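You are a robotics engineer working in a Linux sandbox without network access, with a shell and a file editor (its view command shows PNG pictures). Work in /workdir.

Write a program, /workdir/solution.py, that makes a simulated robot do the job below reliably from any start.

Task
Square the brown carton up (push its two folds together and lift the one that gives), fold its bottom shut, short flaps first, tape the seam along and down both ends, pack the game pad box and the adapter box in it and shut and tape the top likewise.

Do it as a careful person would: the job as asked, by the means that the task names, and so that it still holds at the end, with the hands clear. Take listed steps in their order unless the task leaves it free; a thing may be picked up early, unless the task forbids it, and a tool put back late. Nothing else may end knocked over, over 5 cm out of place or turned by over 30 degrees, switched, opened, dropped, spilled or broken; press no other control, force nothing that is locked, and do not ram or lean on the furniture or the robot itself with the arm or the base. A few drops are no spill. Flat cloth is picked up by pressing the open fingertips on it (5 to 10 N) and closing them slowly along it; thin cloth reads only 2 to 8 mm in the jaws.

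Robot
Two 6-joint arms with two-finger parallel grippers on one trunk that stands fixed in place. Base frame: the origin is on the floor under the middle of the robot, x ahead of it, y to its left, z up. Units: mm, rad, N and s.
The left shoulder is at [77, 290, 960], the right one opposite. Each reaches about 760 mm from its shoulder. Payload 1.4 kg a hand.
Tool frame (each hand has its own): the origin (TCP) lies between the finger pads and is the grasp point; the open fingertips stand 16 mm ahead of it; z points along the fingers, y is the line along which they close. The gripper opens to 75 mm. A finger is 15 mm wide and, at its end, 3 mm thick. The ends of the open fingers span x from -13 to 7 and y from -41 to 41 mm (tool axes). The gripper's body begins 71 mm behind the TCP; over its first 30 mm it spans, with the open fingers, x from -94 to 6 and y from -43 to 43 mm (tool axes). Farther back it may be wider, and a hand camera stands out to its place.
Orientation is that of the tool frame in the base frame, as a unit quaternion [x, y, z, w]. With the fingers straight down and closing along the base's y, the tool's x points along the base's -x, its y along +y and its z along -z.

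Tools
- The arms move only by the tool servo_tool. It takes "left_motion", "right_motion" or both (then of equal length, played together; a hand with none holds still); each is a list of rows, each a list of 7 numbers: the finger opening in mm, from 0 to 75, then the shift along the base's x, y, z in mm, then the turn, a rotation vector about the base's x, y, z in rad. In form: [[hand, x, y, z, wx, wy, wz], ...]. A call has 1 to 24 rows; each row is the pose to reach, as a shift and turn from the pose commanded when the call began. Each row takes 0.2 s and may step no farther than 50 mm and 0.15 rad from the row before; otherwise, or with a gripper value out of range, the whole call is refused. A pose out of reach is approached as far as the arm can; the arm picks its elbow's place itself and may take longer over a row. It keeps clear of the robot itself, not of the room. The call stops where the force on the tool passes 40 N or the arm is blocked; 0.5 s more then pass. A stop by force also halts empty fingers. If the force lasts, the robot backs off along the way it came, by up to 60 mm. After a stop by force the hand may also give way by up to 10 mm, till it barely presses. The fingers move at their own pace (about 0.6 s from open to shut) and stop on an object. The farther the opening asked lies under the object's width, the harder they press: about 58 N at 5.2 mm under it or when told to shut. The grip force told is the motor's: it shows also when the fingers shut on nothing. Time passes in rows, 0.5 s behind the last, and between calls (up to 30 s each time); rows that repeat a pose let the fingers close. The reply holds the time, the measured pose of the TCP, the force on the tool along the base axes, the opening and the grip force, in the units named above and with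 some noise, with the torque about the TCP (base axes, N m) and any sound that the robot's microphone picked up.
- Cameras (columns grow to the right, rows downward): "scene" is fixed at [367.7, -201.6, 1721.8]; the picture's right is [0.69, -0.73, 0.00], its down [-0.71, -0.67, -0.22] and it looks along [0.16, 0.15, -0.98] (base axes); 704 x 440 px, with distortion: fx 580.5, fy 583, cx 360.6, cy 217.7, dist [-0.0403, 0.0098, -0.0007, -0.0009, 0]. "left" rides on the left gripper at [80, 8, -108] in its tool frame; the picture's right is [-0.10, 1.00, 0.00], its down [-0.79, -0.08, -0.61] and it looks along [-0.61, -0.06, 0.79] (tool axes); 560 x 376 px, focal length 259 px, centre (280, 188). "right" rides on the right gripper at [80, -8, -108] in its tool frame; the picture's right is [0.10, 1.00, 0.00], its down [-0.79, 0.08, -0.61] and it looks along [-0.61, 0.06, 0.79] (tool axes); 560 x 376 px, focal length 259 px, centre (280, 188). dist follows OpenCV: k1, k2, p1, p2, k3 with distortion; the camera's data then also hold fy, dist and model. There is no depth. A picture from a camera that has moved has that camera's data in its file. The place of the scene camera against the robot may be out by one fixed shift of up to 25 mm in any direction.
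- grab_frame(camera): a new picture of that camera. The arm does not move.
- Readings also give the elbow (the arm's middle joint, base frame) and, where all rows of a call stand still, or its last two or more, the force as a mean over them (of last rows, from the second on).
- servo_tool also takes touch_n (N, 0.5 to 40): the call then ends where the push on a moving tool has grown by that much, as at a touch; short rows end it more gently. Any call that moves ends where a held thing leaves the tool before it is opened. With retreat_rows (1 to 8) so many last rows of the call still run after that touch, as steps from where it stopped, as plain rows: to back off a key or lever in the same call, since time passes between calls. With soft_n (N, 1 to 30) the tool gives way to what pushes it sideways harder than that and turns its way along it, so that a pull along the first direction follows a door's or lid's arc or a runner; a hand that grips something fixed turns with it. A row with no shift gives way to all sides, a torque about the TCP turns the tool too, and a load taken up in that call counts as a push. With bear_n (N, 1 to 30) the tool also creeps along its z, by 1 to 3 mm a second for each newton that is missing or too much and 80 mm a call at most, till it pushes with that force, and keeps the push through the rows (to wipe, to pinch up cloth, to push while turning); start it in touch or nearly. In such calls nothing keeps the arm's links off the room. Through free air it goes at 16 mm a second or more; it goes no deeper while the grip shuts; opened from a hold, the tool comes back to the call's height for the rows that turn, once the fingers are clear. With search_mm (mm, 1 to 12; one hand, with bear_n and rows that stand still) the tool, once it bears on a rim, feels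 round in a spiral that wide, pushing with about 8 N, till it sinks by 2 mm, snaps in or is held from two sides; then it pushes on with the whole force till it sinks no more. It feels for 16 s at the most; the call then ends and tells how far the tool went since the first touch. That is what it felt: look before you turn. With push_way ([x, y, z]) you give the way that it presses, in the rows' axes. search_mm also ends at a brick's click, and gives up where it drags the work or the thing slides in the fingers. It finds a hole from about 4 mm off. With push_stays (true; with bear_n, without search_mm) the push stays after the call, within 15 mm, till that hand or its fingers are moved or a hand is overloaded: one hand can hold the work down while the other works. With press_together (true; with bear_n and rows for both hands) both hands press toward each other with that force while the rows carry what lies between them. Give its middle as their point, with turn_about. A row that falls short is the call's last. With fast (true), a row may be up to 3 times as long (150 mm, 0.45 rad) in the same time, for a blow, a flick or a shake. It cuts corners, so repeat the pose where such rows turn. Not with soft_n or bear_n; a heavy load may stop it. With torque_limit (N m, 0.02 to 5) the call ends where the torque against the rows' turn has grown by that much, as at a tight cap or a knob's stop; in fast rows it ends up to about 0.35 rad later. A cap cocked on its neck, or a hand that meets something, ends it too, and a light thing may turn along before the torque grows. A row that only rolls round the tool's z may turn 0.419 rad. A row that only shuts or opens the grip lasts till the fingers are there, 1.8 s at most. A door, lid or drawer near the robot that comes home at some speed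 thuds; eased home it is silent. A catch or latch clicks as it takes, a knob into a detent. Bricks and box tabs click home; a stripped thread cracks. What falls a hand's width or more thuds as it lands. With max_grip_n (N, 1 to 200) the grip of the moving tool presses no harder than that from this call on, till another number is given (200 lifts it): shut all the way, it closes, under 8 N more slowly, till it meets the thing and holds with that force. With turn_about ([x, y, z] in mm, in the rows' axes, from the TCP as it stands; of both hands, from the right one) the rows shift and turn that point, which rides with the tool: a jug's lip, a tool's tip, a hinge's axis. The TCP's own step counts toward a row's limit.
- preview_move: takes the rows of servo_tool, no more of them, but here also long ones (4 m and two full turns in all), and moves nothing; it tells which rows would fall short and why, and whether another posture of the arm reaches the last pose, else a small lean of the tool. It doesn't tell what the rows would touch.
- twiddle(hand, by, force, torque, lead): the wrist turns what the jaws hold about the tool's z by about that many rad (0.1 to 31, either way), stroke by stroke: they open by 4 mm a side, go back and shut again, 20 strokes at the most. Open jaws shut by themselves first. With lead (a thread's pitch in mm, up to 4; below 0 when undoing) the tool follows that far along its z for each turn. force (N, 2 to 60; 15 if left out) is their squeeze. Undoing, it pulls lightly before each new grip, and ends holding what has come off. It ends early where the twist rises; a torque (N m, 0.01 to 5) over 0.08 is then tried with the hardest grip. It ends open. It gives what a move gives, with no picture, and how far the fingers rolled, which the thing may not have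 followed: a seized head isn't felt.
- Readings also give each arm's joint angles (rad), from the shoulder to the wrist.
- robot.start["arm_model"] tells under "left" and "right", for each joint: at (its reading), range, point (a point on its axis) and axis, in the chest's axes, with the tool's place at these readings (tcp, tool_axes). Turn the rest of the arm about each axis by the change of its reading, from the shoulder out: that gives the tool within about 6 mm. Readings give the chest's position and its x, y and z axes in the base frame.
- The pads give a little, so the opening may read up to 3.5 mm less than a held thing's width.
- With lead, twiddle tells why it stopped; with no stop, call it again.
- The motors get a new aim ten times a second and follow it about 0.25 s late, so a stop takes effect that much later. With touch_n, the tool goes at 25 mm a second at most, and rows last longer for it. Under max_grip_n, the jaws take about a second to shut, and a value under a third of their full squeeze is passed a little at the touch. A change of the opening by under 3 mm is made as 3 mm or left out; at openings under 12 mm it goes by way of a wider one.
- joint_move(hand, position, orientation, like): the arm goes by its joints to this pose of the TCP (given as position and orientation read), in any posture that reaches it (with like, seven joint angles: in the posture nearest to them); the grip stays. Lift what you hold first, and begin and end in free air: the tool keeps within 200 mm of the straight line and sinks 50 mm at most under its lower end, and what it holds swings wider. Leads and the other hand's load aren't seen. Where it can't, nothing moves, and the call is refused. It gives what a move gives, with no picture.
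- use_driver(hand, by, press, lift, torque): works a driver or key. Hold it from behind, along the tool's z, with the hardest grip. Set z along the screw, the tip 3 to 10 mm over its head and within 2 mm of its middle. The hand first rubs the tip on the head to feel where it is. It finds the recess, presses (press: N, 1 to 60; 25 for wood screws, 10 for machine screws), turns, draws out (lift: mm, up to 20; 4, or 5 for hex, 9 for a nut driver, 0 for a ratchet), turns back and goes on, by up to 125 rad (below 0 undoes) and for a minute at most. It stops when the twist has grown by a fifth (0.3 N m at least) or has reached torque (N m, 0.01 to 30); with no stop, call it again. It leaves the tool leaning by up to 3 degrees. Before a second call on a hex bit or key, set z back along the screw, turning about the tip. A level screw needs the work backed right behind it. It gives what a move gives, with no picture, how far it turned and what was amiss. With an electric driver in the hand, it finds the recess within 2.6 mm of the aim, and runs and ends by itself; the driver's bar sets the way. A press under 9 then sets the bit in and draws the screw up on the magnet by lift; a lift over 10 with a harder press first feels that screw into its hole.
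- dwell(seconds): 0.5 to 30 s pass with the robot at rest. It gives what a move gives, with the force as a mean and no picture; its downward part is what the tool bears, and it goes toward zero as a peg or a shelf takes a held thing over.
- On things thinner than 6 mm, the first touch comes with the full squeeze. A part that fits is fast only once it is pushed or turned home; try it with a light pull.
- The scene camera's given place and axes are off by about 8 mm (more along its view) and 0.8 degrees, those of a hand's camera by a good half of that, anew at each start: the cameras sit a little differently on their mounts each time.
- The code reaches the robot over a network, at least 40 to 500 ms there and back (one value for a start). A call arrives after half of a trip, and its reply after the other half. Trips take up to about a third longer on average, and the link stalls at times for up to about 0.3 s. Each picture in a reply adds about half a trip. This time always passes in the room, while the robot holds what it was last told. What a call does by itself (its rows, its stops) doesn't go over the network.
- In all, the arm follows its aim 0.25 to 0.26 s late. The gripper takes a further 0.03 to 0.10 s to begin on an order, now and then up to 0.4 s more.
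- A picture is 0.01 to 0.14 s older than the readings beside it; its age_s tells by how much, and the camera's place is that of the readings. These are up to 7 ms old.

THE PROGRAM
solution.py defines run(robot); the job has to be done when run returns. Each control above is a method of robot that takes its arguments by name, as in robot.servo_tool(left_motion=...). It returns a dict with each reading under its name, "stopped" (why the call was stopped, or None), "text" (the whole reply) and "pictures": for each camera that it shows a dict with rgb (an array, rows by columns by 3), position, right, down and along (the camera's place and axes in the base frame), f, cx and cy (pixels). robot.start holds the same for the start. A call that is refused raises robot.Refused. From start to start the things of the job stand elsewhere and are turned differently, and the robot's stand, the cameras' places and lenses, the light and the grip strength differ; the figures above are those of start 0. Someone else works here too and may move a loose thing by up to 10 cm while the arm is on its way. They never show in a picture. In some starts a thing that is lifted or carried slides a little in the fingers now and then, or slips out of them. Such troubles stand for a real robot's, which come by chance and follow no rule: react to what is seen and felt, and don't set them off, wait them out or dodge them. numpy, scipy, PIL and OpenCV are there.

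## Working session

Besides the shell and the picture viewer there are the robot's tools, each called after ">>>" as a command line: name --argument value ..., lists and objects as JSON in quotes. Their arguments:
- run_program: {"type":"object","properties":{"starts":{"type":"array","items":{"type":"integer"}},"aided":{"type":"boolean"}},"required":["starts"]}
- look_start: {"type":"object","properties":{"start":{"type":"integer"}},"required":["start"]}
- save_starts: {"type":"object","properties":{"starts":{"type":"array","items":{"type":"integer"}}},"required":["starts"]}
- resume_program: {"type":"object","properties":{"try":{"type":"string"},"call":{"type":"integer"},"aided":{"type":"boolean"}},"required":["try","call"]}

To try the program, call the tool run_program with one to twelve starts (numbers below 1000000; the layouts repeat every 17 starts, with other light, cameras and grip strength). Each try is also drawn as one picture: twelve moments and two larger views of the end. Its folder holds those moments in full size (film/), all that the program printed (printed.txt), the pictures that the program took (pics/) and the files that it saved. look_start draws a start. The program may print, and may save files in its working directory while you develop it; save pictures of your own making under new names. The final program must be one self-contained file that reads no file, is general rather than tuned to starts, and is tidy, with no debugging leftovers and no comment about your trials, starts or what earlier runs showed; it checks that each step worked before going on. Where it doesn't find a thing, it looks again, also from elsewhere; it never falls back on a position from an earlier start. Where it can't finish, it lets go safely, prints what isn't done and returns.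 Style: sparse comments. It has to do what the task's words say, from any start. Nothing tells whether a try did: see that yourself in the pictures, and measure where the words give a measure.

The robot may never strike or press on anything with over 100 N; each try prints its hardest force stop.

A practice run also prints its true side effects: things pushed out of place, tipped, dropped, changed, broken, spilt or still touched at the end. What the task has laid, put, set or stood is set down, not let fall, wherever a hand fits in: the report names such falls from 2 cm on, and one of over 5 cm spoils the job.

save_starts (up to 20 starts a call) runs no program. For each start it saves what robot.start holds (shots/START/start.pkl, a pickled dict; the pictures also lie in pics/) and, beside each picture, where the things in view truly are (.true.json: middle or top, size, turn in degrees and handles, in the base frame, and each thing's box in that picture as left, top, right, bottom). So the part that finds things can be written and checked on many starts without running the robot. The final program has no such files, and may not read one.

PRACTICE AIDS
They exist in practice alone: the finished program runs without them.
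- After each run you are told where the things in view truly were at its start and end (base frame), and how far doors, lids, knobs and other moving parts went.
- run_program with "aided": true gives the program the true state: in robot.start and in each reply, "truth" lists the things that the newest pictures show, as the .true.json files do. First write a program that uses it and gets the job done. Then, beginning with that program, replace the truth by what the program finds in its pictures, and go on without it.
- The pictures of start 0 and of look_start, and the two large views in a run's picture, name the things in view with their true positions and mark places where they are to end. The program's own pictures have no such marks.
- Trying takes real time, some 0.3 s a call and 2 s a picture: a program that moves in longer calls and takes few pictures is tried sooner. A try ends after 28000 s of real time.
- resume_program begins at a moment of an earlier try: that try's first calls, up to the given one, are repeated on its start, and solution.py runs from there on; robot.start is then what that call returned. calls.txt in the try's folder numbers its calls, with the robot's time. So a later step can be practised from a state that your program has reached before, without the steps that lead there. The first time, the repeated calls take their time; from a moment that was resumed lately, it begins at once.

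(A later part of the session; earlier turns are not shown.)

```bash
cd /workdir && cat prog/1_geometry.py prog/2_arm.py
```

```text
"""Squares up a flat carton, shuts and tapes its bottom, packs two boxes in it, and shuts and tapes its top."""
import math
from contextlib import suppress
from copy import copy
from functools import cache, partial
from itertools import product

import cv2
import numpy as np
from scipy.spatial.transform import Rotation

HANDS = ("left", "right")
SIDE = {"left": 1.0, "right": -1.0}
OTHER = {"left": "right", "right": "left"}
X, Y, Z = np.eye(3)
TABLE_Z = 740.0
rad = math.radians


class Failed(Exception):
    pass


def require(condition, trouble):
    if not condition:
        raise Failed(trouble)


# ---------------------------------------------------------------- geometry

def vec(*a):
    return np.array(a, float)


def unit(v):
    v = np.asarray(v, float)
    return v / np.linalg.norm(v)


def sin(degrees):
    return math.sin(rad(degrees))


def cos(degrees):
    return math.cos(rad(degrees))


def rot(v):
    return cv2.Rodrigues(np.asarray(v, float))[0]


def spin(axis, degrees):
    return rot(axis * rad(degrees))


def rotvec(R):
    return Rotation.from_matrix(R).as_rotvec()


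def pose(p=(0, 0, 0), R=np.eye(3)):
    T = np.eye(4)
    T[:3, :3], T[:3, 3] = R, p
    return T


def placed(x, y, yaw, z=TABLE_Z):
    return pose((x, y, z), spin(Z, yaw))


def inv(T):
    return pose(-T[:3, :3].T @ T[:3, 3], T[:3, :3].T)


def at(T, p):
    return np.asarray(p, float) @ T[:3, :3].T + T[:3, 3]


def shifted(T, d):
    return pose(T[:3, 3] + d, T[:3, :3])


def nudged(T, d):
    """T moved by three shifts and three turns in its own axes."""
    return T @ pose(d[:3], rot(d[3:]))


def aim(z, x):
    """Tool axes with the fingers along z and the camera's side toward x."""
    z = unit(z)
    x = unit(np.asarray(x, float) - z * np.dot(x, z))
    return np.c_[x, np.cross(z, x), z]


def pointing(heading, pitch):
    """Tool axes with the fingers pitched down along a heading and the camera under them."""
    d = vec(cos(heading), sin(heading), 0)
    return aim(d * cos(pitch) - Z * sin(pitch), -d * sin(pitch) - Z * cos(pitch))


def blend(A, B, t):
    w = rotvec(B[:3, :3] @ A[:3, :3].T)
    return pose(A[:3, 3] + t * (B[:3, 3] - A[:3, 3]), rot(w * t) @ A[:3, :3])


def gap(A, B):
    turn = np.clip((np.sum(A[:3, :3] * B[:3, :3]) - 1) / 2, -1, 1)
    return np.linalg.norm(A[:3, 3] - B[:3, 3]), math.acos(turn)


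def wrap(degrees, period=360):
    return (degrees + period / 2) % period - period / 2


CORNERS = np.array([(i, j, k) for i in (0, 1) for j in (0, 1) for k in (0, 1)], float)
EDGES = np.array([(a, b) for a in range(8) for b in range(a) if a ^ b in (1, 2, 4)])


def block(origin, *sides):
    return origin + CORNERS @ np.array(sides, float)


def span(low, high):
    return vec(*low) + CORNERS * (vec(*high) - vec(*low))


def distances(points, blocks):
    """The signed distance from each point to the nearest block."""
    sides = blocks[:, [4, 2, 1]] - blocks[:, :1]
    size = np.linalg.norm(sides, axis=2)
    axes = (sides / size[..., None]).reshape(-1, 3)
    middle = (axes * np.repeat(blocks.mean(1), 3, 0)).sum(1)
    d = abs(points @ axes.T - middle).reshape(*points.shape[:-1], -1, 3) - size / 2
    return (np.linalg.norm(np.maximum(d, 0), axis=-1) + np.minimum(d.max(-1), 0)).min(-1)


# ---------------------------------------------------------------- arm model

UPPER, FORE, FORE_BEND, WRIST, TOOL = 264.0, 252.3, 0.2401, 74.0, vec(43.8, 0, 166.4)
LOW = vec(-2.583, -1.536, 0.47, -1.536, 0.035, -2.059)
HIGH = vec(3.019, 2.059, 3.054, 1.536, 3.107, 2.059)
GAIN = vec(80, 80, 80, 10, 10, 10)
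FLEX = vec(0.002, 0.002, 0.002, 0.006, 0.01, 0.01)
GIVE = 1 / GAIN + FLEX
TIP = vec(-3, 0, 16)


def joints_for(hand, T):
    """The joint angles for a tool pose; beyond the arm's length the third goes on falling below its limit."""
    s, R = SIDE[hand], T[:3, :3]
    w = T[:3, 3] - R @ TOOL - vec(60, 300 * s, 960)
    yaw = math.atan2(w[1], w[0])
    out, side = vec(math.cos(yaw), math.sin(yaw), 0), vec(-math.sin(yaw), math.cos(yaw), 0)
    pitch = math.atan2(R[:, 2] @ out, R[2, 2]) % (2 * math.pi)
    swing = math.asin(min(max(R[:, 2] @ side, -1), 1))
    r, h = w @ out - 20 - WRIST * math.sin(pitch), w[2] - WRIST * math.cos(pitch)
    c = (r * r + h * h - UPPER ** 2 - FORE ** 2) / (2 * UPPER * FORE)
    bend = math.acos(max(c, -1)) if c < 0.99 else 0.1415 - 3 * (c - 0.99)
    q2 = math.atan2(r, h) - math.atan2(FORE * math.sin(bend), UPPER + FORE * math.cos(bend))
    q3 = bend + FORE_BEND
    x0 = out * math.cos(pitch) - Z * math.sin(pitch)
    roll = math.atan2(-x0 @ R[:, 1], x0 @ R[:, 0])
    return vec(-s * yaw, q2, q3, pitch - q2 - q3, math.pi / 2 + s * swing, -s * roll)


def links_for(hand, q):
    """Shoulder, elbow, wrist and wrist centre, and the tool's pose, for one set of joint angles or many."""
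    s = SIDE[hand]
    q = np.moveaxis(np.asarray(q, float), -1, 0)[..., None]
    out, side = X * np.cos(q[0]) - s * Y * np.sin(q[0]), s * X * np.sin(q[0]) + Y * np.cos(q[0])
    pitch, swing, roll = q[1] + q[2] + q[3], s * (q[4] - math.pi / 2), -s * q[5]
    points = [vec(60, 300 * s, 960) + 20 * out]
    for length, a in ((UPPER, q[1]), (FORE, q[1] + q[2] - FORE_BEND), (WRIST, pitch)):
        points.append(points[-1] + length * (out * np.sin(a) + Z * np.cos(a)))
    ahead, x = out * np.sin(pitch) + Z * np.cos(pitch), out * np.cos(pitch) - Z * np.sin(pitch)
    y, z = side * np.cos(swing) - ahead * np.sin(swing), ahead * np.cos(swing) + side * np.sin(swing)
    T = np.zeros(out.shape[:-1] + (4, 4))
    T[..., :3, :3] = np.stack([x * np.cos(roll) + y * np.sin(roll), y * np.cos(roll) - x * np.sin(roll), z], -1)
    T[..., :3, 3], T[..., 3, 3] = points[-1] + T[..., :3, :3] @ TOOL, 1
    return np.stack(points, -2), T


def jacobian(hand, q, point=(0, 0, 0)):
    """How a point of the tool shifts (m) and how the tool turns with each joint."""
    T = links_for(hand, q + 1e-5 * np.eye(7, 6))[1]
    p = T[:, :3, :3] @ vec(*point) + T[:, :3, 3]
    turn = T[:6, :3, :3] @ T[6, :3, :3].T
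    return np.c_[(p[:6] - p[6]) / 1000, turn[:, [2, 0, 1], [1, 2, 0]]].T / 1e-5


def sag(hand, q):
    """How far the arm's own weight bends it beyond its readings."""
    P, T = links_for(hand, q)
    out = vec(math.cos(q[0]), -SIDE[hand] * math.sin(q[0]), 0)
    reach = np.vstack([(P[:3] + P[1:]) / 2, at(T, (-35, 0, -105))]) @ out
    torque = [vec(12.2, 8.4, 4.5, 9.5)[j:] @ (reach[j:] - P[j] @ out) / 1000 for j in range(3)]
    wrist = -9.5 * jacobian(hand, q, (-35, 0, -105))[2, 4]
    return vec(0, *torque, wrist, 0) * vec(0, 0.0021, 0.0006, 0.006, 0.011, 0)


def loaded(hand, T, *loads, torque=(0, 0, 0)):
    """The command under which the soft arm rests at T while it exerts these forces at these points of the tool."""
    q = joints_for(hand, T)
    wrench = np.r_[0, 0, 0, torque] + sum(np.r_[f, np.cross(T[:3, :3] @ p / 1000, f)] for f, p in loads)
    return links_for(hand, q + GIVE * (wrench @ jacobian(hand, q)))[1]


def tip_at(p, R):
    return pose(p - R @ TIP, R)


def backed(T, distance):
    return T @ pose((0, 0, -distance))


def leaned(hand, T, degrees):
    """T turned about the fingertips so that the wrist comes nearer to the shoulder."""
    tip = at(T, TIP)
    return tip_at(tip, spin(unit(np.cross(tip - vec(60, 300 * SIDE[hand], 0), Z)), degrees) @ T[:3, :3])


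def hand_balls(hand, width):
    """Balls (x, y, z, radius) that wrap the hand, in the tool's axes."""
    balls = [(-3 - 26 * t, s * (width / 2 + 2 + 8 * t), 11 - 72 * t, 6 + 15 * t) for t in (0, 0.2, 0.45, 0.7, 1)
             for s in (-1, 1)]
    balls += [(x, y, -88, 19) for x in (-77, -44, -11) for y in (-27, 0, 27)]
    balls += [(-44, 0, -125, 38), (-44, 0, -166, 42), (18, 0, -128, 12), (50, 4 * SIDE[hand], -124, 12)]
    return np.array(balls + [(87, 8 * SIDE[hand], -117, 21)])


ALONG_ARM = np.array([np.interp(np.r_[0.3:2.81:0.125], range(4), row) for row in np.eye(4)]).T


def arm_balls(hand, q, on_tool):
    """The middles and radii of balls that wrap the whole arm."""
    P, T = links_for(hand, q)
    tool = on_tool[:, :3] @ np.swapaxes(T[..., :3, :3], -1, -2) + T[..., None, :3, 3]
    return np.concatenate([ALONG_ARM @ P, tool], -2), np.r_[np.full(len(ALONG_ARM), 42.0), on_tool[:, 3]]


class Arm:
    """One arm. `now` and `aim` are true poses; `errors` hold what its readings and its camera's place are off by."""
    USUAL = np.r_[np.radians([0, -1.7, 0.5, 0, 0, 0]), 0, 0, -4, np.zeros(6)]
    SPREAD = np.r_[np.radians([0.8, 0.7, 0.8, 3, 2, 3]), 12, 10, 6, 4, 4, 8, np.radians([0.5, 0.5, 0.5])]

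    def __init__(self, hand):
        self.hand, self.errors, self.grip = hand, self.USUAL.copy(), 75.0
        self.read = self.sent = self.width = None
        self.carry()

    def carry(self, thing=None):
        """Takes note of a load: its weight, its middle and balls that wrap it, in the tool's axes."""
        self.held, self.weight, self.middle, self.load = thing, 0.0, np.zeros(3), np.zeros((0, 4))
        if thing:
            T, balls = inv(thing.grip), thing.balls()
            self.weight, self.middle = thing.WEIGHT, at(T, thing.MIDDLE)
            self.load = np.c_[at(T, balls[:, :3]), balls[:, 3]]

    def bearing(self, q):
        """The joint torques that hold the load up."""
        return self.weight * jacobian(self.hand, q, self.middle)[2] if self.weight else 0.0

    def posture(self, bent=True):
        q = joints_for(self.hand, self.read)
        return q + sag(self.hand, q) - bent * FLEX * self.torque()

    def torque(self):
        return (joints_for(self.hand, self.sent) - joints_for(self.hand, self.read)) * GAIN

    def true(self, q, errors=None):
        errors = self.errors if errors is None else errors
        return shifted(links_for(self.hand, q + errors[:6])[1], errors[6:9])

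    @property
    def now(self):
        return self.true(self.posture())

    @property
    def aim(self):
        q = joints_for(self.hand, self.sent)
        return self.true(q + sag(self.hand, q) - GIVE * self.bearing(q - GIVE * self.bearing(q)))

    @property
    def tip(self):
        return at(self.now, TIP)

    def motor_angles(self, T):
        q = joints_for(self.hand, shifted(T, -self.errors[6:9])) - self.errors[:6]
        return q - sag(self.hand, q) + GIVE * self.bearing(q)

    def margin(self, *poses):
        """The least room (rad) that any joint has left at these poses."""
        q = np.array([self.motor_angles(T) for T in poses])
        return min((q - LOW).min(), (HIGH - q).min())

    def command(self, T):
        return links_for(self.hand, np.clip(self.motor_angles(T), LOW + 0.01, HIGH - 0.01))[1]

    def exerted(self, point=TIP):
        """The force that the hand exerts at this point of the tool, judged by how far the joints lag."""
        q, trust = joints_for(self.hand, self.now), vec(1, 1, 1, 4, 4, 4)
        lever = jacobian(self.hand, q, point)[:3].T
        return np.linalg.lstsq(lever * trust[:, None], (self.torque() - self.bearing(q)) * trust, rcond=None)[0]

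    def balls(self, q, width=None):
        width = max(self.grip, self.width) if width is None else width
        return arm_balls(self.hand, q, np.vstack([hand_balls(self.hand, width), self.load]))


# ---------------------------------------------------------------- motion

BODY = np.array([span((-400, -450, 797), (162, 450, 860)), span((-400, -100, 0), (-10, 100, 1700)),
                 span((10, -350, 800), (110, -250, 990)), span((10, 250, 800), (110, 350, 990))])


class Arms:
    def __init__(self, robot):
        self.robot, self.heard, self.chance = robot, [], np.random.default_rng(0)
        self.left, self.right = Arm("left"), Arm("right")
        self.take(robot.start)
        self.let_be()

    def __getitem__(self, hand):
        return getattr(self, hand)

    def let_be(self):
        for h in HANDS:
            self[h].sent = self[h].read

    def take(self, reply):
        for line in reply.get("text", "").split("\n"):
            if line.startswith("heard:"):
                self.heard += line[6:].replace(",", " ").split()
        for h in HANDS:
            if h + "_position" in reply:
                self[h].read = pose(reply[h + "_position"], Rotation.from_quat(reply[h + "_orientation"]).as_matrix())
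                self[h].width = reply[h + "_grip_width"]
        return reply

    def wait(self, seconds):
        self.take(self.robot.dwell(seconds=seconds))

    def play(self, tracks, grip=None, **options):
        """Runs through lists of poses, one a row."""
        for h, track in tracks.items():
            require(self[h].margin(*track) > -0.12, f"the {h} hand does not reach that far")
        for h, width in (grip or {}).items():
            self[h].grip = width
        n = max(map(len, tracks.values()))
        tracks = {h: [self[h].command(T) for T in t + t[-1:] * (n - len(t))] for h, t in tracks.items()}
        tracks = split_long_rows({h: [self[h].sent] + t for h, t in tracks.items()})
        for i in range(0, max(map(len, tracks.values())), 24):
            rows = {}
            for h, track in tracks.items():
                A = self[h].sent
                rows[h + "_motion"] = [
                    np.r_[self[h].grip, T[:3, 3] - A[:3, 3], rotvec(T[:3, :3] @ A[:3, :3].T)].tolist()
                    for T in track[i:i + 24]]
            reply = self.take(self.robot.servo_tool(**rows, **options))
            stopped = reply["stopped"] or ("out of reach" if "out of reach" in reply["text"] else None)
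            if stopped:
                self.let_be()
                raise Failed(f"the move was stopped ({stopped})")
            for h, track in tracks.items():
                self[h].sent = track[i:i + 24][-1]

    def go(self, step=15.0, turn=0.08, rest=0, grip=None, options=None, **ways):
        """Moves each hand straight through its poses; the hands keep in step."""
        ways = {h: [self[h].aim] + (w if isinstance(w, list) else [w]) for h, w in ways.items()}
        legs = max(map(len, ways.values()))
        ways = {h: w + w[-1:] * (legs - len(w)) for h, w in ways.items()}
        tracks = {h: [] for h in ways}
        for k in range(1, legs):
            n = max(1, math.ceil(max(max(d / step, a / turn) for d, a in (gap(*w[k - 1:k + 1]) for w in ways.values()))))
            for h, w in ways.items():
                tracks[h] += [blend(w[k - 1], w[k], (i + 1) / n) for i in range(n)]
        self.play({h: t + t[-1:] * rest for h, t in tracks.items()}, grip, **(options or {}))

    def fingers(self, rest=3, options=None, **widths):
        self.play({h: [self[h].aim] * rest for h in widths}, widths, **(options or {}))

    def miss(self, **goals):
        return max(np.linalg.norm(self[h].tip - at(T, TIP)) for h, T in goals.items())

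    def settle(self, **goals):
        """Takes up what the joints' friction leaves between the hands and their goals."""
        for _ in range(3):
            if self.miss(**goals) < 2:
                break
            rest = {h: joints_for(h, T) - joints_for(h, self[h].now) for h, T in goals.items()}
            self.play({h: [links_for(h, joints_for(h, self[h].aim) + np.clip(0.9 * d, -0.04, 0.04))[1]] * 2
                       for h, d in rest.items()})

    def room(self, hand, q, blocks, width=None):
        """For each posture, how far the arm stays from these blocks and how near it may come to the other arm."""
        middles, radii = self[hand].balls(q, width)
        other = self[OTHER[hand]]
        far, sizes = other.balls(joints_for(other.hand, other.now))
        apart = np.linalg.norm(middles[..., None, :] - far, axis=-1) - sizes - radii[:, None]
        body = distances(middles[..., 12:, :], BODY) - radii[12:]
        own = np.linalg.norm(middles[..., 21:, None, :] - middles[..., None, :5, :], axis=-1).min(-1) - radii[21:] - 32
        return np.stack([(distances(middles, blocks) - radii).min(-1), apart.min((-1, -2)) - 30,
                         np.minimum(body.min(-1), own.min(-1)) - 8], -1)

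    def ease(self, hand, poses, blocks, width):
        """What the joints have left (rad) at these poses, or less where the arm comes near the blocks or the body."""
        q, motors = (np.array([angles(T) for T in poses]) for angles in (partial(joints_for, hand), self[hand].motor_angles))
        room = min(self.room(hand, q, blocks, width)[:, 0].min(), self.room(hand, motors, BODY, width)[:, 2].min())
        return min((motors - LOW).min(), (HIGH - motors).min(), room / 150)

    def route(self, hand, goal, blocks, width):
        """A way through joint space that keeps clear of the blocks and of the robot, or None."""
        a, b = joints_for(hand, self[hand].aim), joints_for(hand, goal)
        ends = self.room(hand, np.array([a, b]), blocks, width)
        low, high = np.minimum(np.minimum(a, b), LOW + 0.12), np.maximum(np.maximum(a, b), HIGH - 0.12)
        best, shortest = None, np.inf
        for attempt in range(900):
            if best is not None and (attempt == 1 or attempt > 250):
                break
            share = np.sort(self.chance.uniform(0, 1, (min(attempt, 1 + attempt % 3), 1)), 0)
            noise = self.chance.normal(0, 1, (len(share), 6)) * vec(1, 1, 1, 1.5, 1.5, 1) * self.chance.uniform(0.03, 0.5)
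            stops = np.vstack([a, np.clip(a + share * (b - a) + noise - vec(0, 1, 0, 0, 0, 0) * abs(noise[:, 1:2]),
                                          low, high), b])
            length = np.r_[0, np.cumsum(np.linalg.norm(np.diff(stops, axis=0) * (500, 500, 400, 280, 200, 110), axis=1))]
            if length[-1] >= shortest:
                continue
            along = np.linspace(0, length[-1], int(length[-1] / 18) + 3)
            q = np.array([np.interp(along, length, column) for column in stops.T]).T
            gain = 0.15 if attempt < 300 else 0.04
            need = np.minimum(np.minimum(ends[0] + gain * along[:, None], ends[1] + gain * along[::-1, None]) - 1, 25)
            if all((self.room(hand, q[k::4], blocks, width) >= need[k::4]).all() for k in (1, 0, 2, 3)[:len(q)]):
                best, shortest = q, length[-1]
        return best

    def travel(self, blocks, grip=None, speed=1.0, **goals):
        """Brings the hands to their goals through free air, one after the other."""
        waiting, grip = list(goals), grip or {}
        for _ in range(4 * len(goals)):
            h = waiting.pop(0)
            width = max(self[h].width, grip.get(h, 0))
            way = self.route(h, goals[h], blocks, width)
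            try:
                if way is None:
                    waiting.append(h)
                else:
                    self.play({h: evenly(links_for(h, way)[1], 42 * speed, 0.13 * speed)}, {h: grip.get(h, self[h].grip)})
            except self.robot.Refused:
                waiting.append(h)
            if not waiting:
                return
        raise Failed(f"no free way for the {waiting[0]} hand")


def evenly(poses, step, turn):
    """Rows of even length along a list of poses."""
    along = np.cumsum([0] + [max(d / step, a / turn, 1e-6) for d, a in map(gap, poses, poses[1:])])
    places = np.interp(np.linspace(0, along[-1], math.ceil(along[-1]) + 1)[1:], along, range(len(poses)))
    return [blend(poses[int(t)], poses[min(int(t) + 1, len(poses) - 1)], t % 1) for t in places]


def split_long_rows(tracks):
    """The rows after the first of each track, with rows put in where a step is longer than the robot takes."""
    rows = {h: [] for h in tracks}
    for k in range(1, max(map(len, tracks.values()))):
        n = max(1, math.ceil(max(max(d / 48, a / 0.145) for d, a in (gap(*t[k - 1:k + 1]) for t in tracks.values()))))
        for h, t in tracks.items():
            rows[h] += [blend(t[k - 1], t[k], (i + 1) / n) for i in range(n)]
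    return rows
```

```bash
cd /workdir && cat prog/3_see.py prog/4_things.py
```

```text
# ---------------------------------------------------------------- pictures

GREY, TABLE, CARD, BLUE, GREEN, TAPE, RED, UNSEEN = range(8)
TINTS = np.array([(0, -0.03), (-0.43, -0.2), (0.2, -0.35), (-0.55, 0.5), (-0.74, -0.46), (0.4, -0.8), (0.85, -0.05)],
                 np.float32)


def tints(rgb):
    """Log red and log blue over green, freed of the camera's colour cast, and the green itself."""
    logs = np.log(cv2.GaussianBlur(rgb.astype(np.float32), (0, 0), 0.7) + 4)
    tint = logs[..., [0, 2]] - logs[..., [1]]
    good = (rgb.max(2) < 245) & (rgb.max(2) > 25)
    count = np.histogram2d(*tint[good].T, 200, [[-1, 1], [-1, 1]])[0]
    count = np.log1p(cv2.GaussianBlur(count, (0, 0), 2.5))
    score = 0
    for kind, weight in ((GREY, 1), (TABLE, 1), (CARD, 0.7)):
        i, j = np.round(TINTS[kind] * 100).astype(int) + 65
        score = score + weight * count[i:i + 71, j:j + 71]
    cast = (np.array(np.unravel_index(score.argmax(), score.shape)) - 35) / 100
    return tint - cast.astype(np.float32), np.exp(logs[..., 1])


class View:
    """A picture with its camera's place: `told` as the robot gives it, `T` as it truly is."""

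    def __init__(self, camera, picture):
        self.camera = camera
        axes = np.c_[picture["right"], picture["down"], picture["along"]]
        self.told = self.T = pose(picture["position"], Rotation.from_matrix(axes).as_matrix())
        self.f = vec(picture["f"], picture.get("fy", picture["f"]))
        self.centre = vec(picture["cx"], picture["cy"]) - 0.5
        self.dist = np.array(picture.get("dist", np.zeros(5)), float)
        self.tint, self.light = tints(picture["rgb"])
        self.kind = ((self.tint[:, :, None] - TINTS) ** 2).sum(-1).argmin(-1).astype(np.uint8)

    def project(self, points, T=None):
        T = self.T if T is None else T
        p = (np.asarray(points, float) - T[:3, 3]) @ T[:3, :3]
        x, y = np.moveaxis(np.clip(p[..., :2] / np.maximum(p[..., 2:], 1), -30, 30), -1, 0)
        k1, k2, p1, p2, k3 = self.dist
        r = np.minimum(x * x + y * y, 1)
        s = 1 + r * (k1 + r * (k2 + r * k3))
        return np.stack([x * s + 2 * p1 * x * y + p2 * (r + 2 * x * x),
                         y * s + p1 * (r + 2 * y * y) + 2 * p2 * x * y], -1) * self.f + self.centre

    def kinds(self, points):
        """The kind of colour in which each point of a two-dimensional array shows."""
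        return sample(self.kind, self.project(points), UNSEEN)

    def cover(self, blocks, T=None):
        mask = np.zeros(self.kind.shape, np.uint8)
        for corners in self.project(blocks, T):
            cv2.fillConvexPoly(mask, cv2.convexHull(np.round(corners * 16).astype(np.int32)), 1, shift=4)
        return mask


def sample(image, pixels, outside=0, smooth=False):
    p = np.asarray(pixels, np.float32)
    return cv2.remap(image, p[..., 0], p[..., 1], cv2.INTER_LINEAR if smooth else cv2.INTER_NEAREST,
                     borderMode=cv2.BORDER_CONSTANT, borderValue=outside)


def between(blocks, corner, t):
    points = blocks.reshape(-1, 3)
    return points[corner[:, 0]] * (1 - t[:, None]) + points[corner[:, 1]] * t[:, None]


def outline(view, T, blocks, inside, outside, reach, spacing=5.0):
    """Pairs points on the blocks' outline with the nearest place where the inside colours meet the outside ones."""
    pixels = view.project(blocks, T)
    ends = pixels[:, EDGES].reshape(-1, 2, 2)
    count = (np.minimum(np.linalg.norm(ends[:, 1] - ends[:, 0], axis=1), 1500) // spacing).astype(int)
    edge = np.repeat(np.arange(len(ends)), count)
    if not len(edge):
        return None
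    t = np.concatenate([(np.arange(n) + 0.5) / n for n in count if n])
    corner = (edge // len(EDGES) * 8)[:, None] + EDGES[edge % len(EDGES)]
    p = view.project(between(blocks, corner, t), T)
    normal = (ends[edge, 1] - ends[edge, 0])[:, ::-1] * (1, -1)
    normal /= np.linalg.norm(normal, axis=1, keepdims=True)
    normal *= np.sign(((p - pixels.mean(1)[edge // len(EDGES)]) * normal).sum(1) + 1e-6)[:, None]
    free = sample(view.cover(blocks, T), p[:, None] + vec(1.3, 4, 8)[:, None] * normal[:, None], 1).max(1) == 0
    if not free.any():
        return None
    corner, t, p, normal = corner[free], t[free], p[free], normal[free]
    steps = np.arange(-reach - 4, reach + 4.1, 0.5)
    line = p[:, None] + steps[:, None] * normal[:, None]
    kind, tint = sample(view.kind, line, UNSEEN), sample(view.tint, line, smooth=True)
    n = len(steps) - 17
    inner, outer = np.isin(kind, inside), np.isin(kind, outside)
    light = sample(view.light, line, 1, smooth=True)[..., None]
    colour = light * np.exp(tint)
    way = tint[:, 14:14 + n] - tint[:, 3:3 + n]
    middle = np.log((colour[:, 14:14 + n] + colour[:, 3:3 + n]) / (light[:, 14:14 + n] + light[:, 3:3 + n]))
    before, after = (((tint[:, k:k + n] - middle) * way).sum(-1) for k in (8, 9))
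    hit = (before < 0) & (after >= 0) & inner[:, 3:3 + n] & outer[:, 14:14 + n]
    found = hit.any(1)
    i = np.where(hit, abs(steps[8:8 + n]), 1e9).argmin(1)[found]
    a, b = before[found, i], after[found, i]
    seen = p[found] + (steps[i + 8] + 0.5 * a / (a - b))[:, None] * normal[found]
    return corner[found], t[found], normal[found], seen


def fit(model, guess, spread, reaches=(14, 7, 3, 2)):
    """Fits the numbers that model() turns into (view, camera pose, blocks, inside, outside) items. Returns them,
    their uncertainty and each item's count of matching outline points."""
    guess, spread = np.array(guess, float), np.array(spread, float)
    u = np.zeros(len(guess))
    for reach in reaches:
        pairs = [outline(*item, reach) for item in model(guess + u * spread)]

        def misses(u):
            return [((view.project(between(blocks, *pair[:2]), T) - pair[3]) * pair[2]).sum(1) if pair else np.zeros(0)
                    for (view, T, blocks, _, _), pair in zip(model(guess + u * spread), pairs)]

        for _ in range(2):
            r = np.concatenate(misses(u))
            J = np.array([np.concatenate(misses(u + d)) - r for d in 1e-3 * np.eye(len(u))]).T / 1e-3
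            weight = 0.2 / (1 + (r / max(0.25 * reach, 0.8)) ** 2)
            H = J.T * weight @ J + np.eye(len(u))
            u = u - np.linalg.solve(H, J.T @ (weight * r) + u)
    unsure = np.sqrt(np.diag(np.linalg.inv(H))) * spread
    return guess + u * spread, unsure, np.array([(abs(r) < 1.6).sum() for r in misses(u)])


def search(views, marks, guess, reach, steps):
    """The (x, y, yaw) on a grid round the guess at which the marks show their colours best, and how well."""
    xs, ys, yaws = (g + np.arange(-(r // s), r // s + 1) * s for g, r, s in zip(guess, reach, steps))
    spots, each = np.array([(x, y, 0) for x in xs for y in ys]), np.arange(len(marks))
    best = -np.inf, None, None
    for yaw in yaws:
        points = spots[:, None] + at(placed(0, 0, yaw), marks[:, :3])
        worth = np.array([marks[each, 3 + view.kinds(points)].mean(1) for view in views])
        away = np.linalg.norm((np.c_[spots[:, :2], [yaw] * len(spots)] - guess) / np.maximum(reach, 1), axis=1)
        score = worth.mean(0) - 0.02 * away
        k = score.argmax()
        best = max(best, (score[k], worth[:, k].max(), (*spots[k, :2], yaw)))
    return np.array(best[2]), best[1]


def marks_on(blocks, count, *colours):
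    """Points on the blocks, each with what it is worth to see it in each kind of colour."""
    chosen = np.array(blocks)[np.arange(count) % len(blocks)]
    share = 0.5 + 0.47 * np.sin(np.random.default_rng(0).uniform(-1.6, 1.6, (count, 1, 3)))
    worth = np.full(8, -0.4)
    worth[[TABLE, GREY, UNSEEN]] = -1, 0, 0
    worth[list(colours)] = 1
    return np.c_[chosen[:, 0] + (share @ (chosen[:, [4, 2, 1]] - chosen[:, :1]))[:, 0], np.tile(worth, (count, 1))]


class TableMap:
    """Where the table's top has been seen, in cells of 4 mm."""
    XS, YS = np.arange(60, 1100, 4.0), np.arange(-860, 640, 4.0)

    def __init__(self, views):
        cells = np.stack(np.meshgrid(self.XS, self.YS, TABLE_Z), -1)[:, :, 0]
        self.bare = sum((view.kinds(cells) == TABLE).astype(int) for view in views) >= 2
        xs, ys = self.XS[self.bare.sum(0) > 60], self.YS[self.bare.sum(1) > 45]
        require(len(xs) and len(ys), "the table is not to be seen")
        self.near, self.right, self.left = xs[0], ys[0], ys[-1]

    def kinds(self, points):
        return sample(np.where(self.bare, TABLE, GREY).astype(np.uint8), (points[..., :2] - (self.XS[0], self.YS[0])) / 4)


# ---------------------------------------------------------------- things

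def disc(x, y, radius, low, high, count=10):
    half = radius * math.tan(math.pi / 2 / count)
    return np.array([at(placed(x, y, 180 * k / count, 0), span((-radius, -half, low), (radius, half, high)))
                     for k in range(count)])


class Thing:
    """Stands at `place` (x, y, yaw); `shape` holds further numbers of its looks, known to within `doubt`. After a
    move whose outcome is open, `maybe` lists the states that it may be in."""
    shape = doubt = np.zeros(0)
    UNSURE, STRAY, LOST = (2, 2, 3), 0.33, (220, 220, 180)
    WEIGHT, MIDDLE = 0.0, np.zeros(3)
    grip = home = None

    def __init__(self, name, place):
        self.name, self.place, self.on_table, self.maybe = name, vec(*place), True, []

    @property
    def T(self):
        return placed(*self.place)

    def blocks(self):
        return at(self.T, self.hull())

    def moved(self, place):
        return np.linalg.norm(np.r_[(self.place - place)[:2], 2 * wrap(self.place[2] - place[2])])

    def fell(self, x, y):
        self.on_table, self.place, self.maybe = True, vec(x, y, self.place[2]), [{}]

    def colours(self, views):
        """The share of its marks that show their colour in the best view, and of those that show the bare table."""
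        marks = self.marks(self.shape)
        points = at(self.T, marks[None, :, :3])
        worth = np.array([marks[np.arange(len(marks)), 3 + view.kinds(points)[0]] for view in views])
        return (worth > 0).mean(1).max(), (worth == -1).sum() / max((worth != 0).sum(), 1)

    def fitted(self, views, place):
        """A copy of it as it best fits the views near this place, with its count of matches and its uncertainty."""
        def model(p):
            return [(view, view.T, at(placed(*p[:3]), blocks), inside, outside)
                    for blocks, inside, outside in self.parts(p[3:]) for view in views]

        p, unsure, matches = fit(model, np.r_[place, self.shape], np.r_[12, 12, 6, self.doubt])
        other = copy(self)
        other.place, other.shape, other.maybe = p[:3], p[3:], []
        shown, bare = other.colours(views)
        log('   locate', self.name, [v.camera for v in views], p, 'shown', shown, 'bare', bare, 'unsure', unsure[:3], matches.sum())
        return other, matches.sum() * (shown > 0.25 and bare < self.STRAY), unsure[:3]

    def searched(self, views, reach):
        place, _ = search(views, self.marks(self.shape), self.place, reach, (10, 10, 6))
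        return self.fitted(views, search(views, self.marks(self.shape), place, (8, 8, 6), (4, 4, 2))[0])

    def guesses(self, views, reach):
        fits = []
        for changes in self.maybe:
            state = copy(self)
            vars(state).update(changes)
            fits += [state.fitted(views, state.place), state.searched(views, self.LOST)]
        if fits:
            yield max(fits, key=lambda f: f[1])
        else:
            yield self.fitted(views, self.place)
            yield self.searched(views, reach)

    def locate(self, views, reach=(130, 130, 30), known=False):
        """Looks for it at its last place, then round it; a poor view does to confirm a known place."""
        for other, matches, unsure in self.guesses(views, reach):
            if matches >= 20 and (unsure < self.UNSURE).all():
                vars(self).update(vars(other))
                return True
            if matches >= 20 and known and (unsure < (8, 8, 3)).all() and self.moved(other.place) < 7:
                return True
        return False


class Box(Thing):
    LOST, SQUEEZE = (220, 220, 90), 15

    def __init__(self, name, place, size, colour):
        super().__init__(name, place)
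        self.size, self.colour = vec(*size), colour

    @property
    def width(self):
        return self.size[1]

    def fell(self, x, y):
        super().fell(x, y)
        self.maybe.append({"size": self.size[[0, 2, 1]]})

    def top(self, low, high):
        return span((*low, 1), (*high, 1.005)) * self.size

    def hull(self):
        return span((-0.5, -0.5, 0), (0.5, 0.5, 1))[None] * self.size

    def balls(self):
        return np.array([(k * (self.size[0] / 2 - 28), 0, 24, 36) for k in (-1, 0, 1)])

    def parts(self, shape):
        return [(self.hull(), [self.colour], [TABLE, CARD]),
                (self.top((-0.4, -0.41), (0.4, 0.41))[None], [GREY], [self.colour, TABLE])]

    def marks(self, shape):
        ends = [self.top((0.42 * s, -0.5), (0.49 * s, 0.5)) for s in (-1, 1)]
        return np.vstack([marks_on(ends, 30, self.colour), marks_on([self.top((-0.37, -0.36), (0.37, 0.36))], 20, GREY)])


class Gun(Thing):
    """The tape gun on its side: x runs from the handle to the head, and the roller lays tape toward -y."""
    ROLLER, MIDDLE, WEIGHT, SQUEEZE = vec(140, -50.5, 29), vec(8, -8, 29), 4.6, 200
    HANDLE = span((-152, -29.5, 15), (-26, -6.5, 43))[None]
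    width = 23

    def hull(self):
        return np.concatenate([[span((-153, -30, 0), (0, -6, 46)), span((70, -63, 0), (153, -10, 56))],
                               disc(36.5, 8.5, 54, 0, 58, 4)])

    def balls(self):
        return np.array([(-135, -18, 29, 22), (-95, -18, 29, 22), (36.5, 8.5, 29, 58), (100, -30, 29, 36),
                         (135, -45, 14, 21), (135, -45, 44, 21)])

    def parts(self, shape):
        return [(self.HANDLE, [RED], [TABLE]), (disc(36.5, 8.5, 53.5, 5, 53), [TAPE, CARD], [TABLE]),
                (disc(36.5, 8.5, 36, 52.8, 53), [RED], [TAPE, CARD]), (disc(139, -51, 11.5, 5, 53, 4), [GREY], [TABLE])]

    def marks(self, shape):
        ring = [at(placed(36.5, 8.5, yaw, 0), span((39, -6, 52), (51, 6, 53))) for yaw in range(0, 360, 20)]
        return np.vstack([marks_on(self.HANDLE, 24, RED), marks_on(disc(36.5, 8.5, 32, 52, 53), 20, RED),
                          marks_on(ring, 18, TAPE)])


class Leaflet(Thing):
    """The standing card behind the work, about the middle of its front edge."""

    def hull(self):
        return np.array([block(vec(0, -210, 0), vec(96, 0, 265), 420 * Y, vec(150, 0, -54))])

    def marks(self):
        before = [span((-20, -205, 0), (-2, 205, 0))] + [span((0, 213 * s, 0), (25, 235 * s, 0)) for s in (-1, 1)]
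        return np.vstack([marks_on(before[:1] * 3 + before, 60, TABLE),
                          marks_on([span((2, -205, 0), (20, 205, 0)), span((2, -205, 0), (150, 205, 0))], 60, GREY)])


def carton_panels(square=90.0, up=(0, 0, 0, 0), down=0):
    """Walls and flaps about the tube's middle; the upper flaps' angles in the order -x, -y, +x, +y."""
    c, s = 80 * cos(square), 80 * sin(square)
    folds = [vec(-s, 110 + c, 0), vec(-s, c - 110, 0), vec(s, -110 - c, 0), vec(s, 110 - c, 0)]
    panels = []
    for k in range(4):
        a, b, half = folds[k], folds[(k + 1) % 4], (51, 47)[k % 2]
        e = unit(b - a)
        n, over = vec(e[1], -e[0], 0), 3 * (k % 2) * e
        panels.append(block(a - over - half * Z, b - a + 2 * over, 3 * n, 2 * half * Z))
        for end, angle in ((Z, up[k]), (-Z, down)):
            face = n * cos(angle) + end * sin(angle)
            panels.append(block(a + 3 * e + 1.5 * (n - face) + half * end, b - a - 6 * e, 3 * face,
                                80 * (end * cos(angle) - n * sin(angle))))
    return np.array(panels)


LYING, ON_LEGS, UPRIGHT = range(3)
NEAR, RIGHT, FAR, LEFT = 1, 2, 3, 4


class Carton(Thing):
    """Its shape is the angle of its walls and those of the four upper flaps. Lying, it is placed by the middle of
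    the wall that it lies on, and the tube runs along x; standing, its seam runs along y."""
    UNSURE, STRAY, LOST = (3.5, 4.5, 2), 0.1, (180, 180, 48)

    def __init__(self, place):
        super().__init__("carton", place)
        self.stance, self.shape, self.doubt = LYING, vec(2, 0, 0, 0, 0), vec(0.1, 0.1, 0.1, 0.1, 0.1)

    def panels(self, shape):
        if self.stance == LYING:
            return at(pose((0, -80 * cos(shape[0]), 3 + 80 * sin(shape[0])), np.c_[Z, Y, -X]), carton_panels(shape[0]))
        return carton_panels(shape[0], shape[1:], 90 * (self.stance == UPRIGHT)) + (self.height - 47) * Z

    @property
    def height(self):
        return 99.5 if self.stance == UPRIGHT else 178.0

    @property
    def mouth(self):
        """The middle of the mouth, level with the creases of the short flaps."""
        return placed(*self.place, TABLE_Z + self.height)

    def hull(self):
        return self.panels(self.shape)

    def parts(self, shape):
        return [(self.panels(shape), [CARD, TAPE], [TABLE])]

    def marks(self, shape):
        return marks_on(self.panels(shape), 200, CARD, TAPE)
```

```bash
cd /workdir && cat prog/5_job.py prog/9_pack.py prog/a_run.py
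```

```text
# ---------------------------------------------------------------- the workplace

PARK = {"left": tip_at(vec(230, 290, 990), pointing(0, 85)), "right": tip_at(vec(200, -400, 990), pointing(-20, 85))}
SCENE_SPREAD = np.r_[16, 16, 22, np.radians([0.8, 0.8, 0.8])]
CAMERA = {h: vec(80, 8 * SIDE[h], -108) for h in HANDS}
CLEAR_SIGHT = unit((-0.3, 0, 0.95))


class Job:
    """The robot, what it knows of the things on the table, and its ways of finding them."""

    def __init__(self, robot):
        self.robot, self.arms, self.scene_errors = robot, Arms(robot), np.zeros(6)
        self.left, self.right = self.arms.left, self.arms.right
        self.carton, self.gun = Carton((420, -80, 0)), Gun("tape gun", (430, -490, 0))
        self.boxes = [Box("game pad box", (440, 170, 0), (135, 56, 40), BLUE),
                      Box("adapter box", (440, 230, 0), (90, 55, 50), GREEN)]
        self.edge = None
        self.room = np.array([span((0, -900, 0), (900, 900, 810)), span((0, 385, 0), (900, 900, 2000)),
                              span((520, -500, 0), (900, 250, 1020))])

    def blocks(self, *but):
        things = [thing for thing in (self.carton, self.gun, *self.boxes) if thing.on_table and thing not in but]
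        return np.concatenate([self.room] + [thing.blocks() for thing in things])

    def travel(self, grip=None, **goals):
        self.arms.travel(self.blocks(), grip, **goals)

    def look(self, camera):
        view = View(camera, self.arms.take(self.robot.grab_frame(camera=camera))["pictures"][camera])
        if camera in HANDS:
            view.posture, view.mount = self.arms[camera].posture(), inv(self.arms[camera].read) @ view.told
        view.T = self.camera_pose(view)
        return view

    def camera_pose(self, view, errors=None):
        if view.camera == "scene":
            return nudged(view.told, self.scene_errors if errors is None else errors)
        arm = self.arms[view.camera]
        errors = arm.errors if errors is None else errors
        return nudged(arm.true(view.posture, errors) @ view.mount, errors[9:])

    def viewpoints(self, hand, target, near, far, count, facing=Z, within=60, aside=0.25):
        """Free poses, as (joint angles, pose), from which the hand's camera sees the target beside the fingers."""
        arm, chance, blocks, found = self.arms[hand], self.arms.chance, self.blocks(), []
        for _ in range(max(60 * count, 3000)):
            R = pointing(chance.uniform(-140, 140), chance.uniform(20, 115)) @ rot(Z * chance.uniform(-2.2, 2.2))
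            sight = R @ unit(CLEAR_SIGHT + Y * chance.uniform(-aside, aside))
            T = pose(target - sight * chance.uniform(near, far) - R @ CAMERA[hand], R)
            if sight @ facing < -cos(within) and arm.margin(T) > 0.15:
                q = joints_for(hand, T)
                if self.arms.room(hand, q, blocks, 75).min() > 25:
                    found.append((q, T))
                    if len(found) == count:
                        break
        return found

    def find(self, thing, *hands, reach=(130, 130, 30)):
        """Looks for a thing from above and, if need be, moves these hands out of the way and looks with them."""
        if thing.locate([self.look("scene")], reach):
            return
        for h in hands * 3:
            for _, T in self.viewpoints(h, thing.blocks().mean((0, 1)), 300, 420, 1):
                self.travel(**{h: T})
            found = thing.locate([self.look(h), self.look("scene")], reach)
            self.travel(**{h: PARK[h]})
            if found:
                return
            reach = np.maximum(reach, (200, 200, 48))
        raise Failed(f"the {thing.name} is not to be found")

    def approach(self, thing, goals, grip, cameras=("scene",)):
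        """Brings the hands to the poses that goals() gives for the thing's place, anew if it is moved meanwhile."""
        first = thing.place
        for _ in range(4):
            before, poses = thing.place, goals()
            self.travel(grip, **poses)
            if not thing.locate([self.look(camera) for camera in cameras], known=True):
                self.travel(**{h: PARK[h] for h in poses})
                self.find(thing, *poses)
            elif thing.moved(before) < 12:
                return
            require(thing is not self.carton or thing.moved(first) < 40, "the carton has been moved")
        raise Failed(f"the {thing.name} does not stay in its place")

    def confirm(self, thing, *cameras):
        """A last look before the fingers touch it."""
        _, bare = thing.colours([self.look(camera) for camera in cameras])
        log('   confirm', thing.name, bare)
        require(bare < thing.STRAY, f"the {thing.name} has been moved")

    def lift(self, hand, thing, grip, height):
        """Takes a thing that lies under the hand."""
        arms, arm, T = self.arms, self.arms[hand], thing.T @ grip
        arms.go(step=13, **{hand: shifted(T, 24 * Z)})
        arms.settle(**{hand: shifted(T, 24 * Z)})
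        self.confirm(thing, hand)
        arms.go(step=8, rest=1, **{hand: shifted(arm.aim, -24 * Z)})
        log('   lift', thing.name, arm.tip - at(T, TIP))
        require(arms.miss(**{hand: T}) < 11, f"the fingers do not get down beside the {thing.name}")
        arms.fingers(options={"max_grip_n": thing.SQUEEZE}, **{hand: 0})
        require(abs(arm.width - thing.width) < 5, f"the {thing.name} is not between the fingers")
        thing.on_table, thing.grip = False, grip
        thing.home = thing.place if thing.home is None else thing.home
        arm.carry(thing)
        arms.go(step=12, **{hand: shifted(T, height * Z)})
        require(abs(arm.width - thing.width) < 5, f"the {thing.name} has slipped out")

    def lay(self, hand, place):
        """Sets down what the hand holds over this place."""
        arms, thing = self.arms, self.arms[hand].held
        T = placed(*place) @ thing.grip
        arms.go(step=10, rest=1, **{hand: [shifted(T, 14 * Z), shifted(T, 2 * Z)]})
        arms[hand].carry()
        thing.on_table, thing.place = True, place
        arms.go(step=5, rest=1, **{hand: T})
        arms.fingers(options={"max_grip_n": 200}, **{hand: min(thing.width + 32, 75)})
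        arms.go(**{hand: shifted(T, 75 * Z)})

    def set_aside(self, hand, place):
        self.travel(**{hand: shifted(placed(*place) @ self.arms[hand].held.grip, 60 * Z)})
        self.lay(hand, place)

    def easiest(self, options, ways, *but, width=60, cost=lambda *option: 0):
        """The option whose ways (lists of poses, by hand) leave the arms enough room at the least cost."""
        blocks, best = self.blocks(self.carton, *but)[1:], (np.inf, None)
        for option in sorted(options, key=lambda option: cost(*option)):
            if cost(*option) >= best[0]:
                break
            ease = min(self.arms.ease(h, poses, blocks, width) for h, poses in ways(*option).items())
            best = min(best, (cost(*option) + max(0.12 - ease, 0) + 5 * max(0.03 - ease, 0), option), key=lambda b: b[0])
        log('   easiest', best[1], best[0] - cost(*best[1]))
        return best[1]

    def calibrate(self):
        """Learns the errors of the arms and the cameras from many views of the flat carton. Returns the views."""
        self.travel(**PARK)
        views, flat = [self.look("scene")], self.carton.hull()
        self.carton.place, _ = search(views, self.carton.marks(self.carton.shape), self.carton.place, (220, 200, 50), (12, 12, 5))
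        for h in HANDS:
            choice = self.viewpoints(h, at(self.carton.T, (0, -80, 0)), 280, 400, 200)
            picked = choice[:1]
            while len(picked) < min(10, len(choice)):
                picked.append(max(choice, key=lambda c: min(
                    np.linalg.norm((c[0] - q) * (1.5, 1.5, 1.5, 1, 1, 0.5)) for q, _ in picked)))
            for _, T in sorted(picked, key=lambda c: c[0][5] * SIDE[h]):
                self.travel(**{h: T})
                views.append(self.look(h))
            self.travel(**{h: PARK[h]})
        views.append(self.look("scene"))
        parts = {"scene": slice(3, 9), "left": slice(9, 24), "right": slice(24, 39)}

        def model(p):
            blocks = at(placed(*p[:3]), flat)
            return [(v, self.camera_pose(v, p[parts[v.camera]]), blocks, [CARD], [TABLE]) for v in views]

        p, _, matches = fit(model, np.r_[self.carton.place, np.zeros(6), Arm.USUAL, Arm.USUAL],
                            np.r_[40, 40, 10, SCENE_SPREAD, Arm.SPREAD, Arm.SPREAD], (45, 30, 14, 7, 3, 2, 2))
        log('calibrated', p[:3], matches)
        if min(matches[0], matches[-1]) < max(40, 0.75 * max(matches[0], matches[-1])) or (matches < 35).sum() > 5:
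            return None
        self.scene_errors, self.left.errors, self.right.errors = (p[part] for part in parts.values())
        self.carton.place = p[:3]
        for view in views:
            view.T = self.camera_pose(view)
        return views

    def survey(self):
        for thing in (self.gun, *self.boxes):
            thing.on_table = False
        views = self.calibrate() or self.calibrate() or self.calibrate()
        require(views, "the flat carton is not to be found")
        table, leaflet = TableMap(views), Leaflet("leaflet", (680, -130, 0))
        leaflet.place, worth = search([table], leaflet.marks(), leaflet.place, (176, 176, 30), (8, 8, 3))
        if worth < 0.6:
            leaflet.place = vec(table.near + 380, -130, 0)
        self.edge = table.near
        room = [span((table.near, table.right, 0), (1200, table.left, TABLE_Z)),
                span((-300, table.left - 10, 0), (1200, 900, 2000)), *leaflet.blocks()]
        for thing, hand in ((self.gun, "right"), *((box, "left") for box in self.boxes)):
            self.find(thing, hand, reach=(200, 170, 42))
            thing.on_table = True
        self.room = np.array(room)
        log('room', table.near, table.left, table.right, leaflet.place, worth)


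# ---------------------------------------------------------------- turning over and packing

DIAGONAL = math.degrees(math.atan2(83, 113))


def on_edge(hand, B, pitch, off=0.0, force=0.0):
    """Open fingertips on both sides of an upright edge of the carton, whose walls have their middle at B."""
    s = SIDE[hand]
    corner, out = vec(83 * s, 113 * s, -21), unit((s, s, 0))
    d = spin(Z, 16 * s) @ -out
    y = np.cross(Z, d)
    y *= np.sign(y @ vec(s, -s, 0))
    T = B @ tip_at(corner - 34 * y * (1, -1, 0) + off * out, pointing(math.degrees(math.atan2(d[1], d[0])), pitch))
    return loaded(hand, T, (-force * B[:3, :3] @ unit(corner * (1, 1, 0)) + Z * force / 12, TIP))


def packing_place(job):
    return work_place(job, 380, -5 - DIAGONAL, 80)


def turn_over(job):
    """Holds the carton between two opposite edges and rolls it over about the line through them."""
    arms, carton = job.arms, job.carton
    goal = packing_place(job)

    def holding(x, y, z, heading, roll, left, right, off=0.0, force=0.0):
        B = pose((x, y, z), spin(Z, heading) @ spin(Y, roll) @ spin(Z, DIAGONAL)) @ pose(21 * Z)
        return {"left": on_edge("left", B, left, off, force), "right": on_edge("right", B, right, off, force)}

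    def move(steps, **options):
        poses = [holding(*step) for step in steps]
        arms.go(**{h: [pair[h] for pair in poses] for h in HANDS}, **options)

    def standing(up=0.0):
        return vec(*carton.place[:2], TABLE_Z + carton.height - 68 + up, carton.place[2] - DIAGONAL, 0, 35, 38)

    job.find(carton, *HANDS)
    if carton.stance == UPRIGHT:
        return
    job.approach(carton, lambda: holding(*standing(60), 60), {h: 68 for h in HANDS})
    start = standing()
    move([(*start, 35), (*start, 6)], step=10, rest=1)
    job.confirm(carton, "scene")
    move([(*start, 0, 1), (*start, 0, 6)], step=2, rest=2)
    stops = [start] + [vec(*goal[:2], *stop) for stop in (
        (900, 10, 0, 30, 32), (925, 10, 30, 22, 20), (932, 10, 60, 0, 0), (930, 5, 90, -20, -22), (915, 0, 120, -25, -25),
        (890, -4, 150, -30, -30), (835, -5, 180, -42, -42), (792, -5, 180, -48, -48))]
    stops[1][:2] = (start[:2] + goal[:2]) / 2
    upright = {"stance": UPRIGHT, "place": goal, "shape": vec(carton.shape[0], 0, 0, 0, 0)}
    for a, b in zip(stops, stops[1:]):
        carton.maybe = [upright, {}] if a[4] < 100 else [upright]
        move([(*(a + t * (b - a)), 0, 6) for t in np.linspace(0, 1, 7)[1:]], step=10, turn=0.07, rest=1)
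        log('  roll', b[4], *(np.r_[at(inv(holding(*b)[h]), arms[h].tip) - TIP, np.linalg.norm(arms[h].exerted())] for h in HANDS))
        require(b is stops[-1] or arms.miss(**holding(*b)) < 26, "the carton has slipped from between the hands")
    end = stops[-1]
    move([(*end, 0, 1), (*end, 10), (*(end + vec(0, 0, 50, 0, 0, 0, 0)), 45)], step=5)
    vars(carton).update(upright)
    job.travel(**PARK)
    job.find(carton, *HANDS)


def over_mouth(carton):
    return carton.mouth @ pose((0, 0, 128), spin(Y, -20) @ aim(-Z, -Y))


def lies_inside(job, box):
    """Looks into the carton for the box's colour."""
    job.travel(left=over_mouth(job.carton))
    floor = np.stack(np.meshgrid(np.arange(-75, 76, 5), np.arange(-105, 106, 5), -55), -1)[:, :, 0]
    share = max((job.look(camera).kinds(at(job.carton.mouth, floor)) == box.colour).mean() for camera in ("left", "scene"))
    log('  inside', box.name, share)
    return share > 0.015


def put_in(job, box, lane, shift):
    """Sets a box down in this lane of the carton, toward its left end; the fingers hold it `shift` off its middle."""
    arms, carton, plan = job.arms, job.carton, []

    def grip(way, lean):
        return pose((way * shift, 0, box.size[2] - 4), aim(-Z, way * X) @ spin(Y, lean))

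    def inside(x, y, z, lean):
        """The hand with the box's underside z over the carton's floor."""
        R = spin(Y, -lean) @ aim(-Z, -Y) @ spin(Y, plan[1])
        return carton.mouth @ pose((x, y, 3 - carton.height + box.size[2] + z), R)

    def above():
        plan[:] = job.easiest(product((-1, 1), (0, -6, -12, -18)),
                              lambda *p: {"left": [shifted(box.T @ grip(*p), z * Z) for z in (0, 70)]},
                              *job.boxes, width=75, cost=lambda way, lean: -lean / 200)
        return {"left": shifted(box.T @ grip(*plan), 70 * Z)}

    job.find(box, "left")
    job.approach(box, above, {"left": 75}, ("scene", "left"))
    job.lift("left", box, grip(*plan), 70)
    lean = 8 if lane > 0 else 2
    job.approach(carton, lambda: {"left": inside(-30, 0, 205, 22)}, {})
    try:
        arms.go(step=10, rest=1, left=[inside(0, 0, 195, 20), inside(0, -8, 112, 10), inside(0.8 * lane, -10, 62, lean + 1),
                                       inside(lane, 4, 38, lean)])
        arms.go(left=inside(lane, 4, -3, lean), step=5, rest=2)
        log('  down', at(inv(inside(lane, 4, 0, lean)), arms.left.tip) - TIP, arms.left.width)
        require(arms.miss(left=inside(lane, 4, 0, lean)) < 15, f"the {box.name} does not get down to the carton's floor")
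        arms.fingers(left=box.width + 12, options={"max_grip_n": 200})
        arms.left.carry()
    finally:
        arms.go(step=12, left=[inside(lane, 4, 45, lean), inside(lane / 2, 0, 75, lean + 2), inside(0, 0, 112, 10),
                               inside(0, 0, 200 if arms.left.held else 178, 20)])


def pack(job, box, lane, shift):
    carry(job, packing_place(job), 26)
    if box.on_table and not (box.maybe and lies_inside(job, box)):
        put_in(job, box, lane, shift)
    box.on_table = not lies_inside(job, box)
    if box.on_table:
        box.fell(*job.carton.place[:2])
    job.travel(left=PARK["left"])
    require(not box.on_table, f"the {box.name} is not in the carton")


def pack_game_pad(job):
    pack(job, job.boxes[0], 42, 26)


def pack_adapter(job):
    pack(job, job.boxes[1], -28, 22)


def put_gun_back(job):
    if job.gun.home is not None:
        move_gun(job, job.gun.home, 20)
    job.travel(**PARK)


# ---------------------------------------------------------------- the whole job

STEPS = (("find the things", Job.survey),
         ("square the carton up", square_up),
         ("stand it bottom up", stand_up),
         ("fold the bottom's short flaps", fold_bottom_short_flaps),
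         ("shut and tape the bottom", seal),
         ("turn the carton over", turn_over),
         ("pack the game pad box", pack_game_pad),
         ("pack the adapter box", pack_adapter),
         ("fold the top's short flaps", fold_top_short_flaps),
         ("shut and tape the top", seal),
         ("put the tape gun back", put_gun_back))


def withdraw(job):
    """Frees the hands after a mishap, sets down what they still hold and parks them."""
    arms, troubles = job.arms, suppress(Failed, job.robot.Refused)
    for arm in (job.left, job.right):
        if arm.held and arm.width < 12:
            arm.held.fell(*(arm.now @ inv(arm.held.grip))[:2, 3])
            arm.carry()
        if not arm.held and arm.grip == 0 and arm.width > 1.2:
            with troubles:
                arms.fingers(**{arm.hand: min(arm.width + 30, 75)})
    with troubles:
        arms.go(step=10, **{h: arms[h].now for h in HANDS})
    for h in HANDS:
        if arms.miss(**{h: PARK[h]}) > 30:
            with troubles:
                T = arms[h].now if arms[h].held else backed(arms[h].now, 45)
                arms.go(step=10, **{h: [T, shifted(leaned(h, T, 5), 45 * Z)]})
    for h in HANDS:
        if arms[h].held:
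            with troubles:
                job.set_aside(h, gun_rest(job) if arms[h].held is job.gun else arms[h].held.place)
    with troubles:
        job.travel(**PARK)


def attempt(job, what, step, times=4):
    for _ in range(times):
        try:
            step(job)
            return True
        except Exception as trouble:
            print(f"Trying to {what}: {trouble}.")
            withdraw(job)
    return False


def run(robot):
    job = Job(robot)
    for k, (what, step) in enumerate(STEPS):
        if not attempt(job, what, step):
            left = [what for what, _ in STEPS[k:-1]]
            if not attempt(job, *STEPS[-1], times=1):
                left.append(STEPS[-1][0])
            if left:
                print("Not done: " + "; ".join(left) + ".")
                return
    print("The carton is packed and taped.")
```

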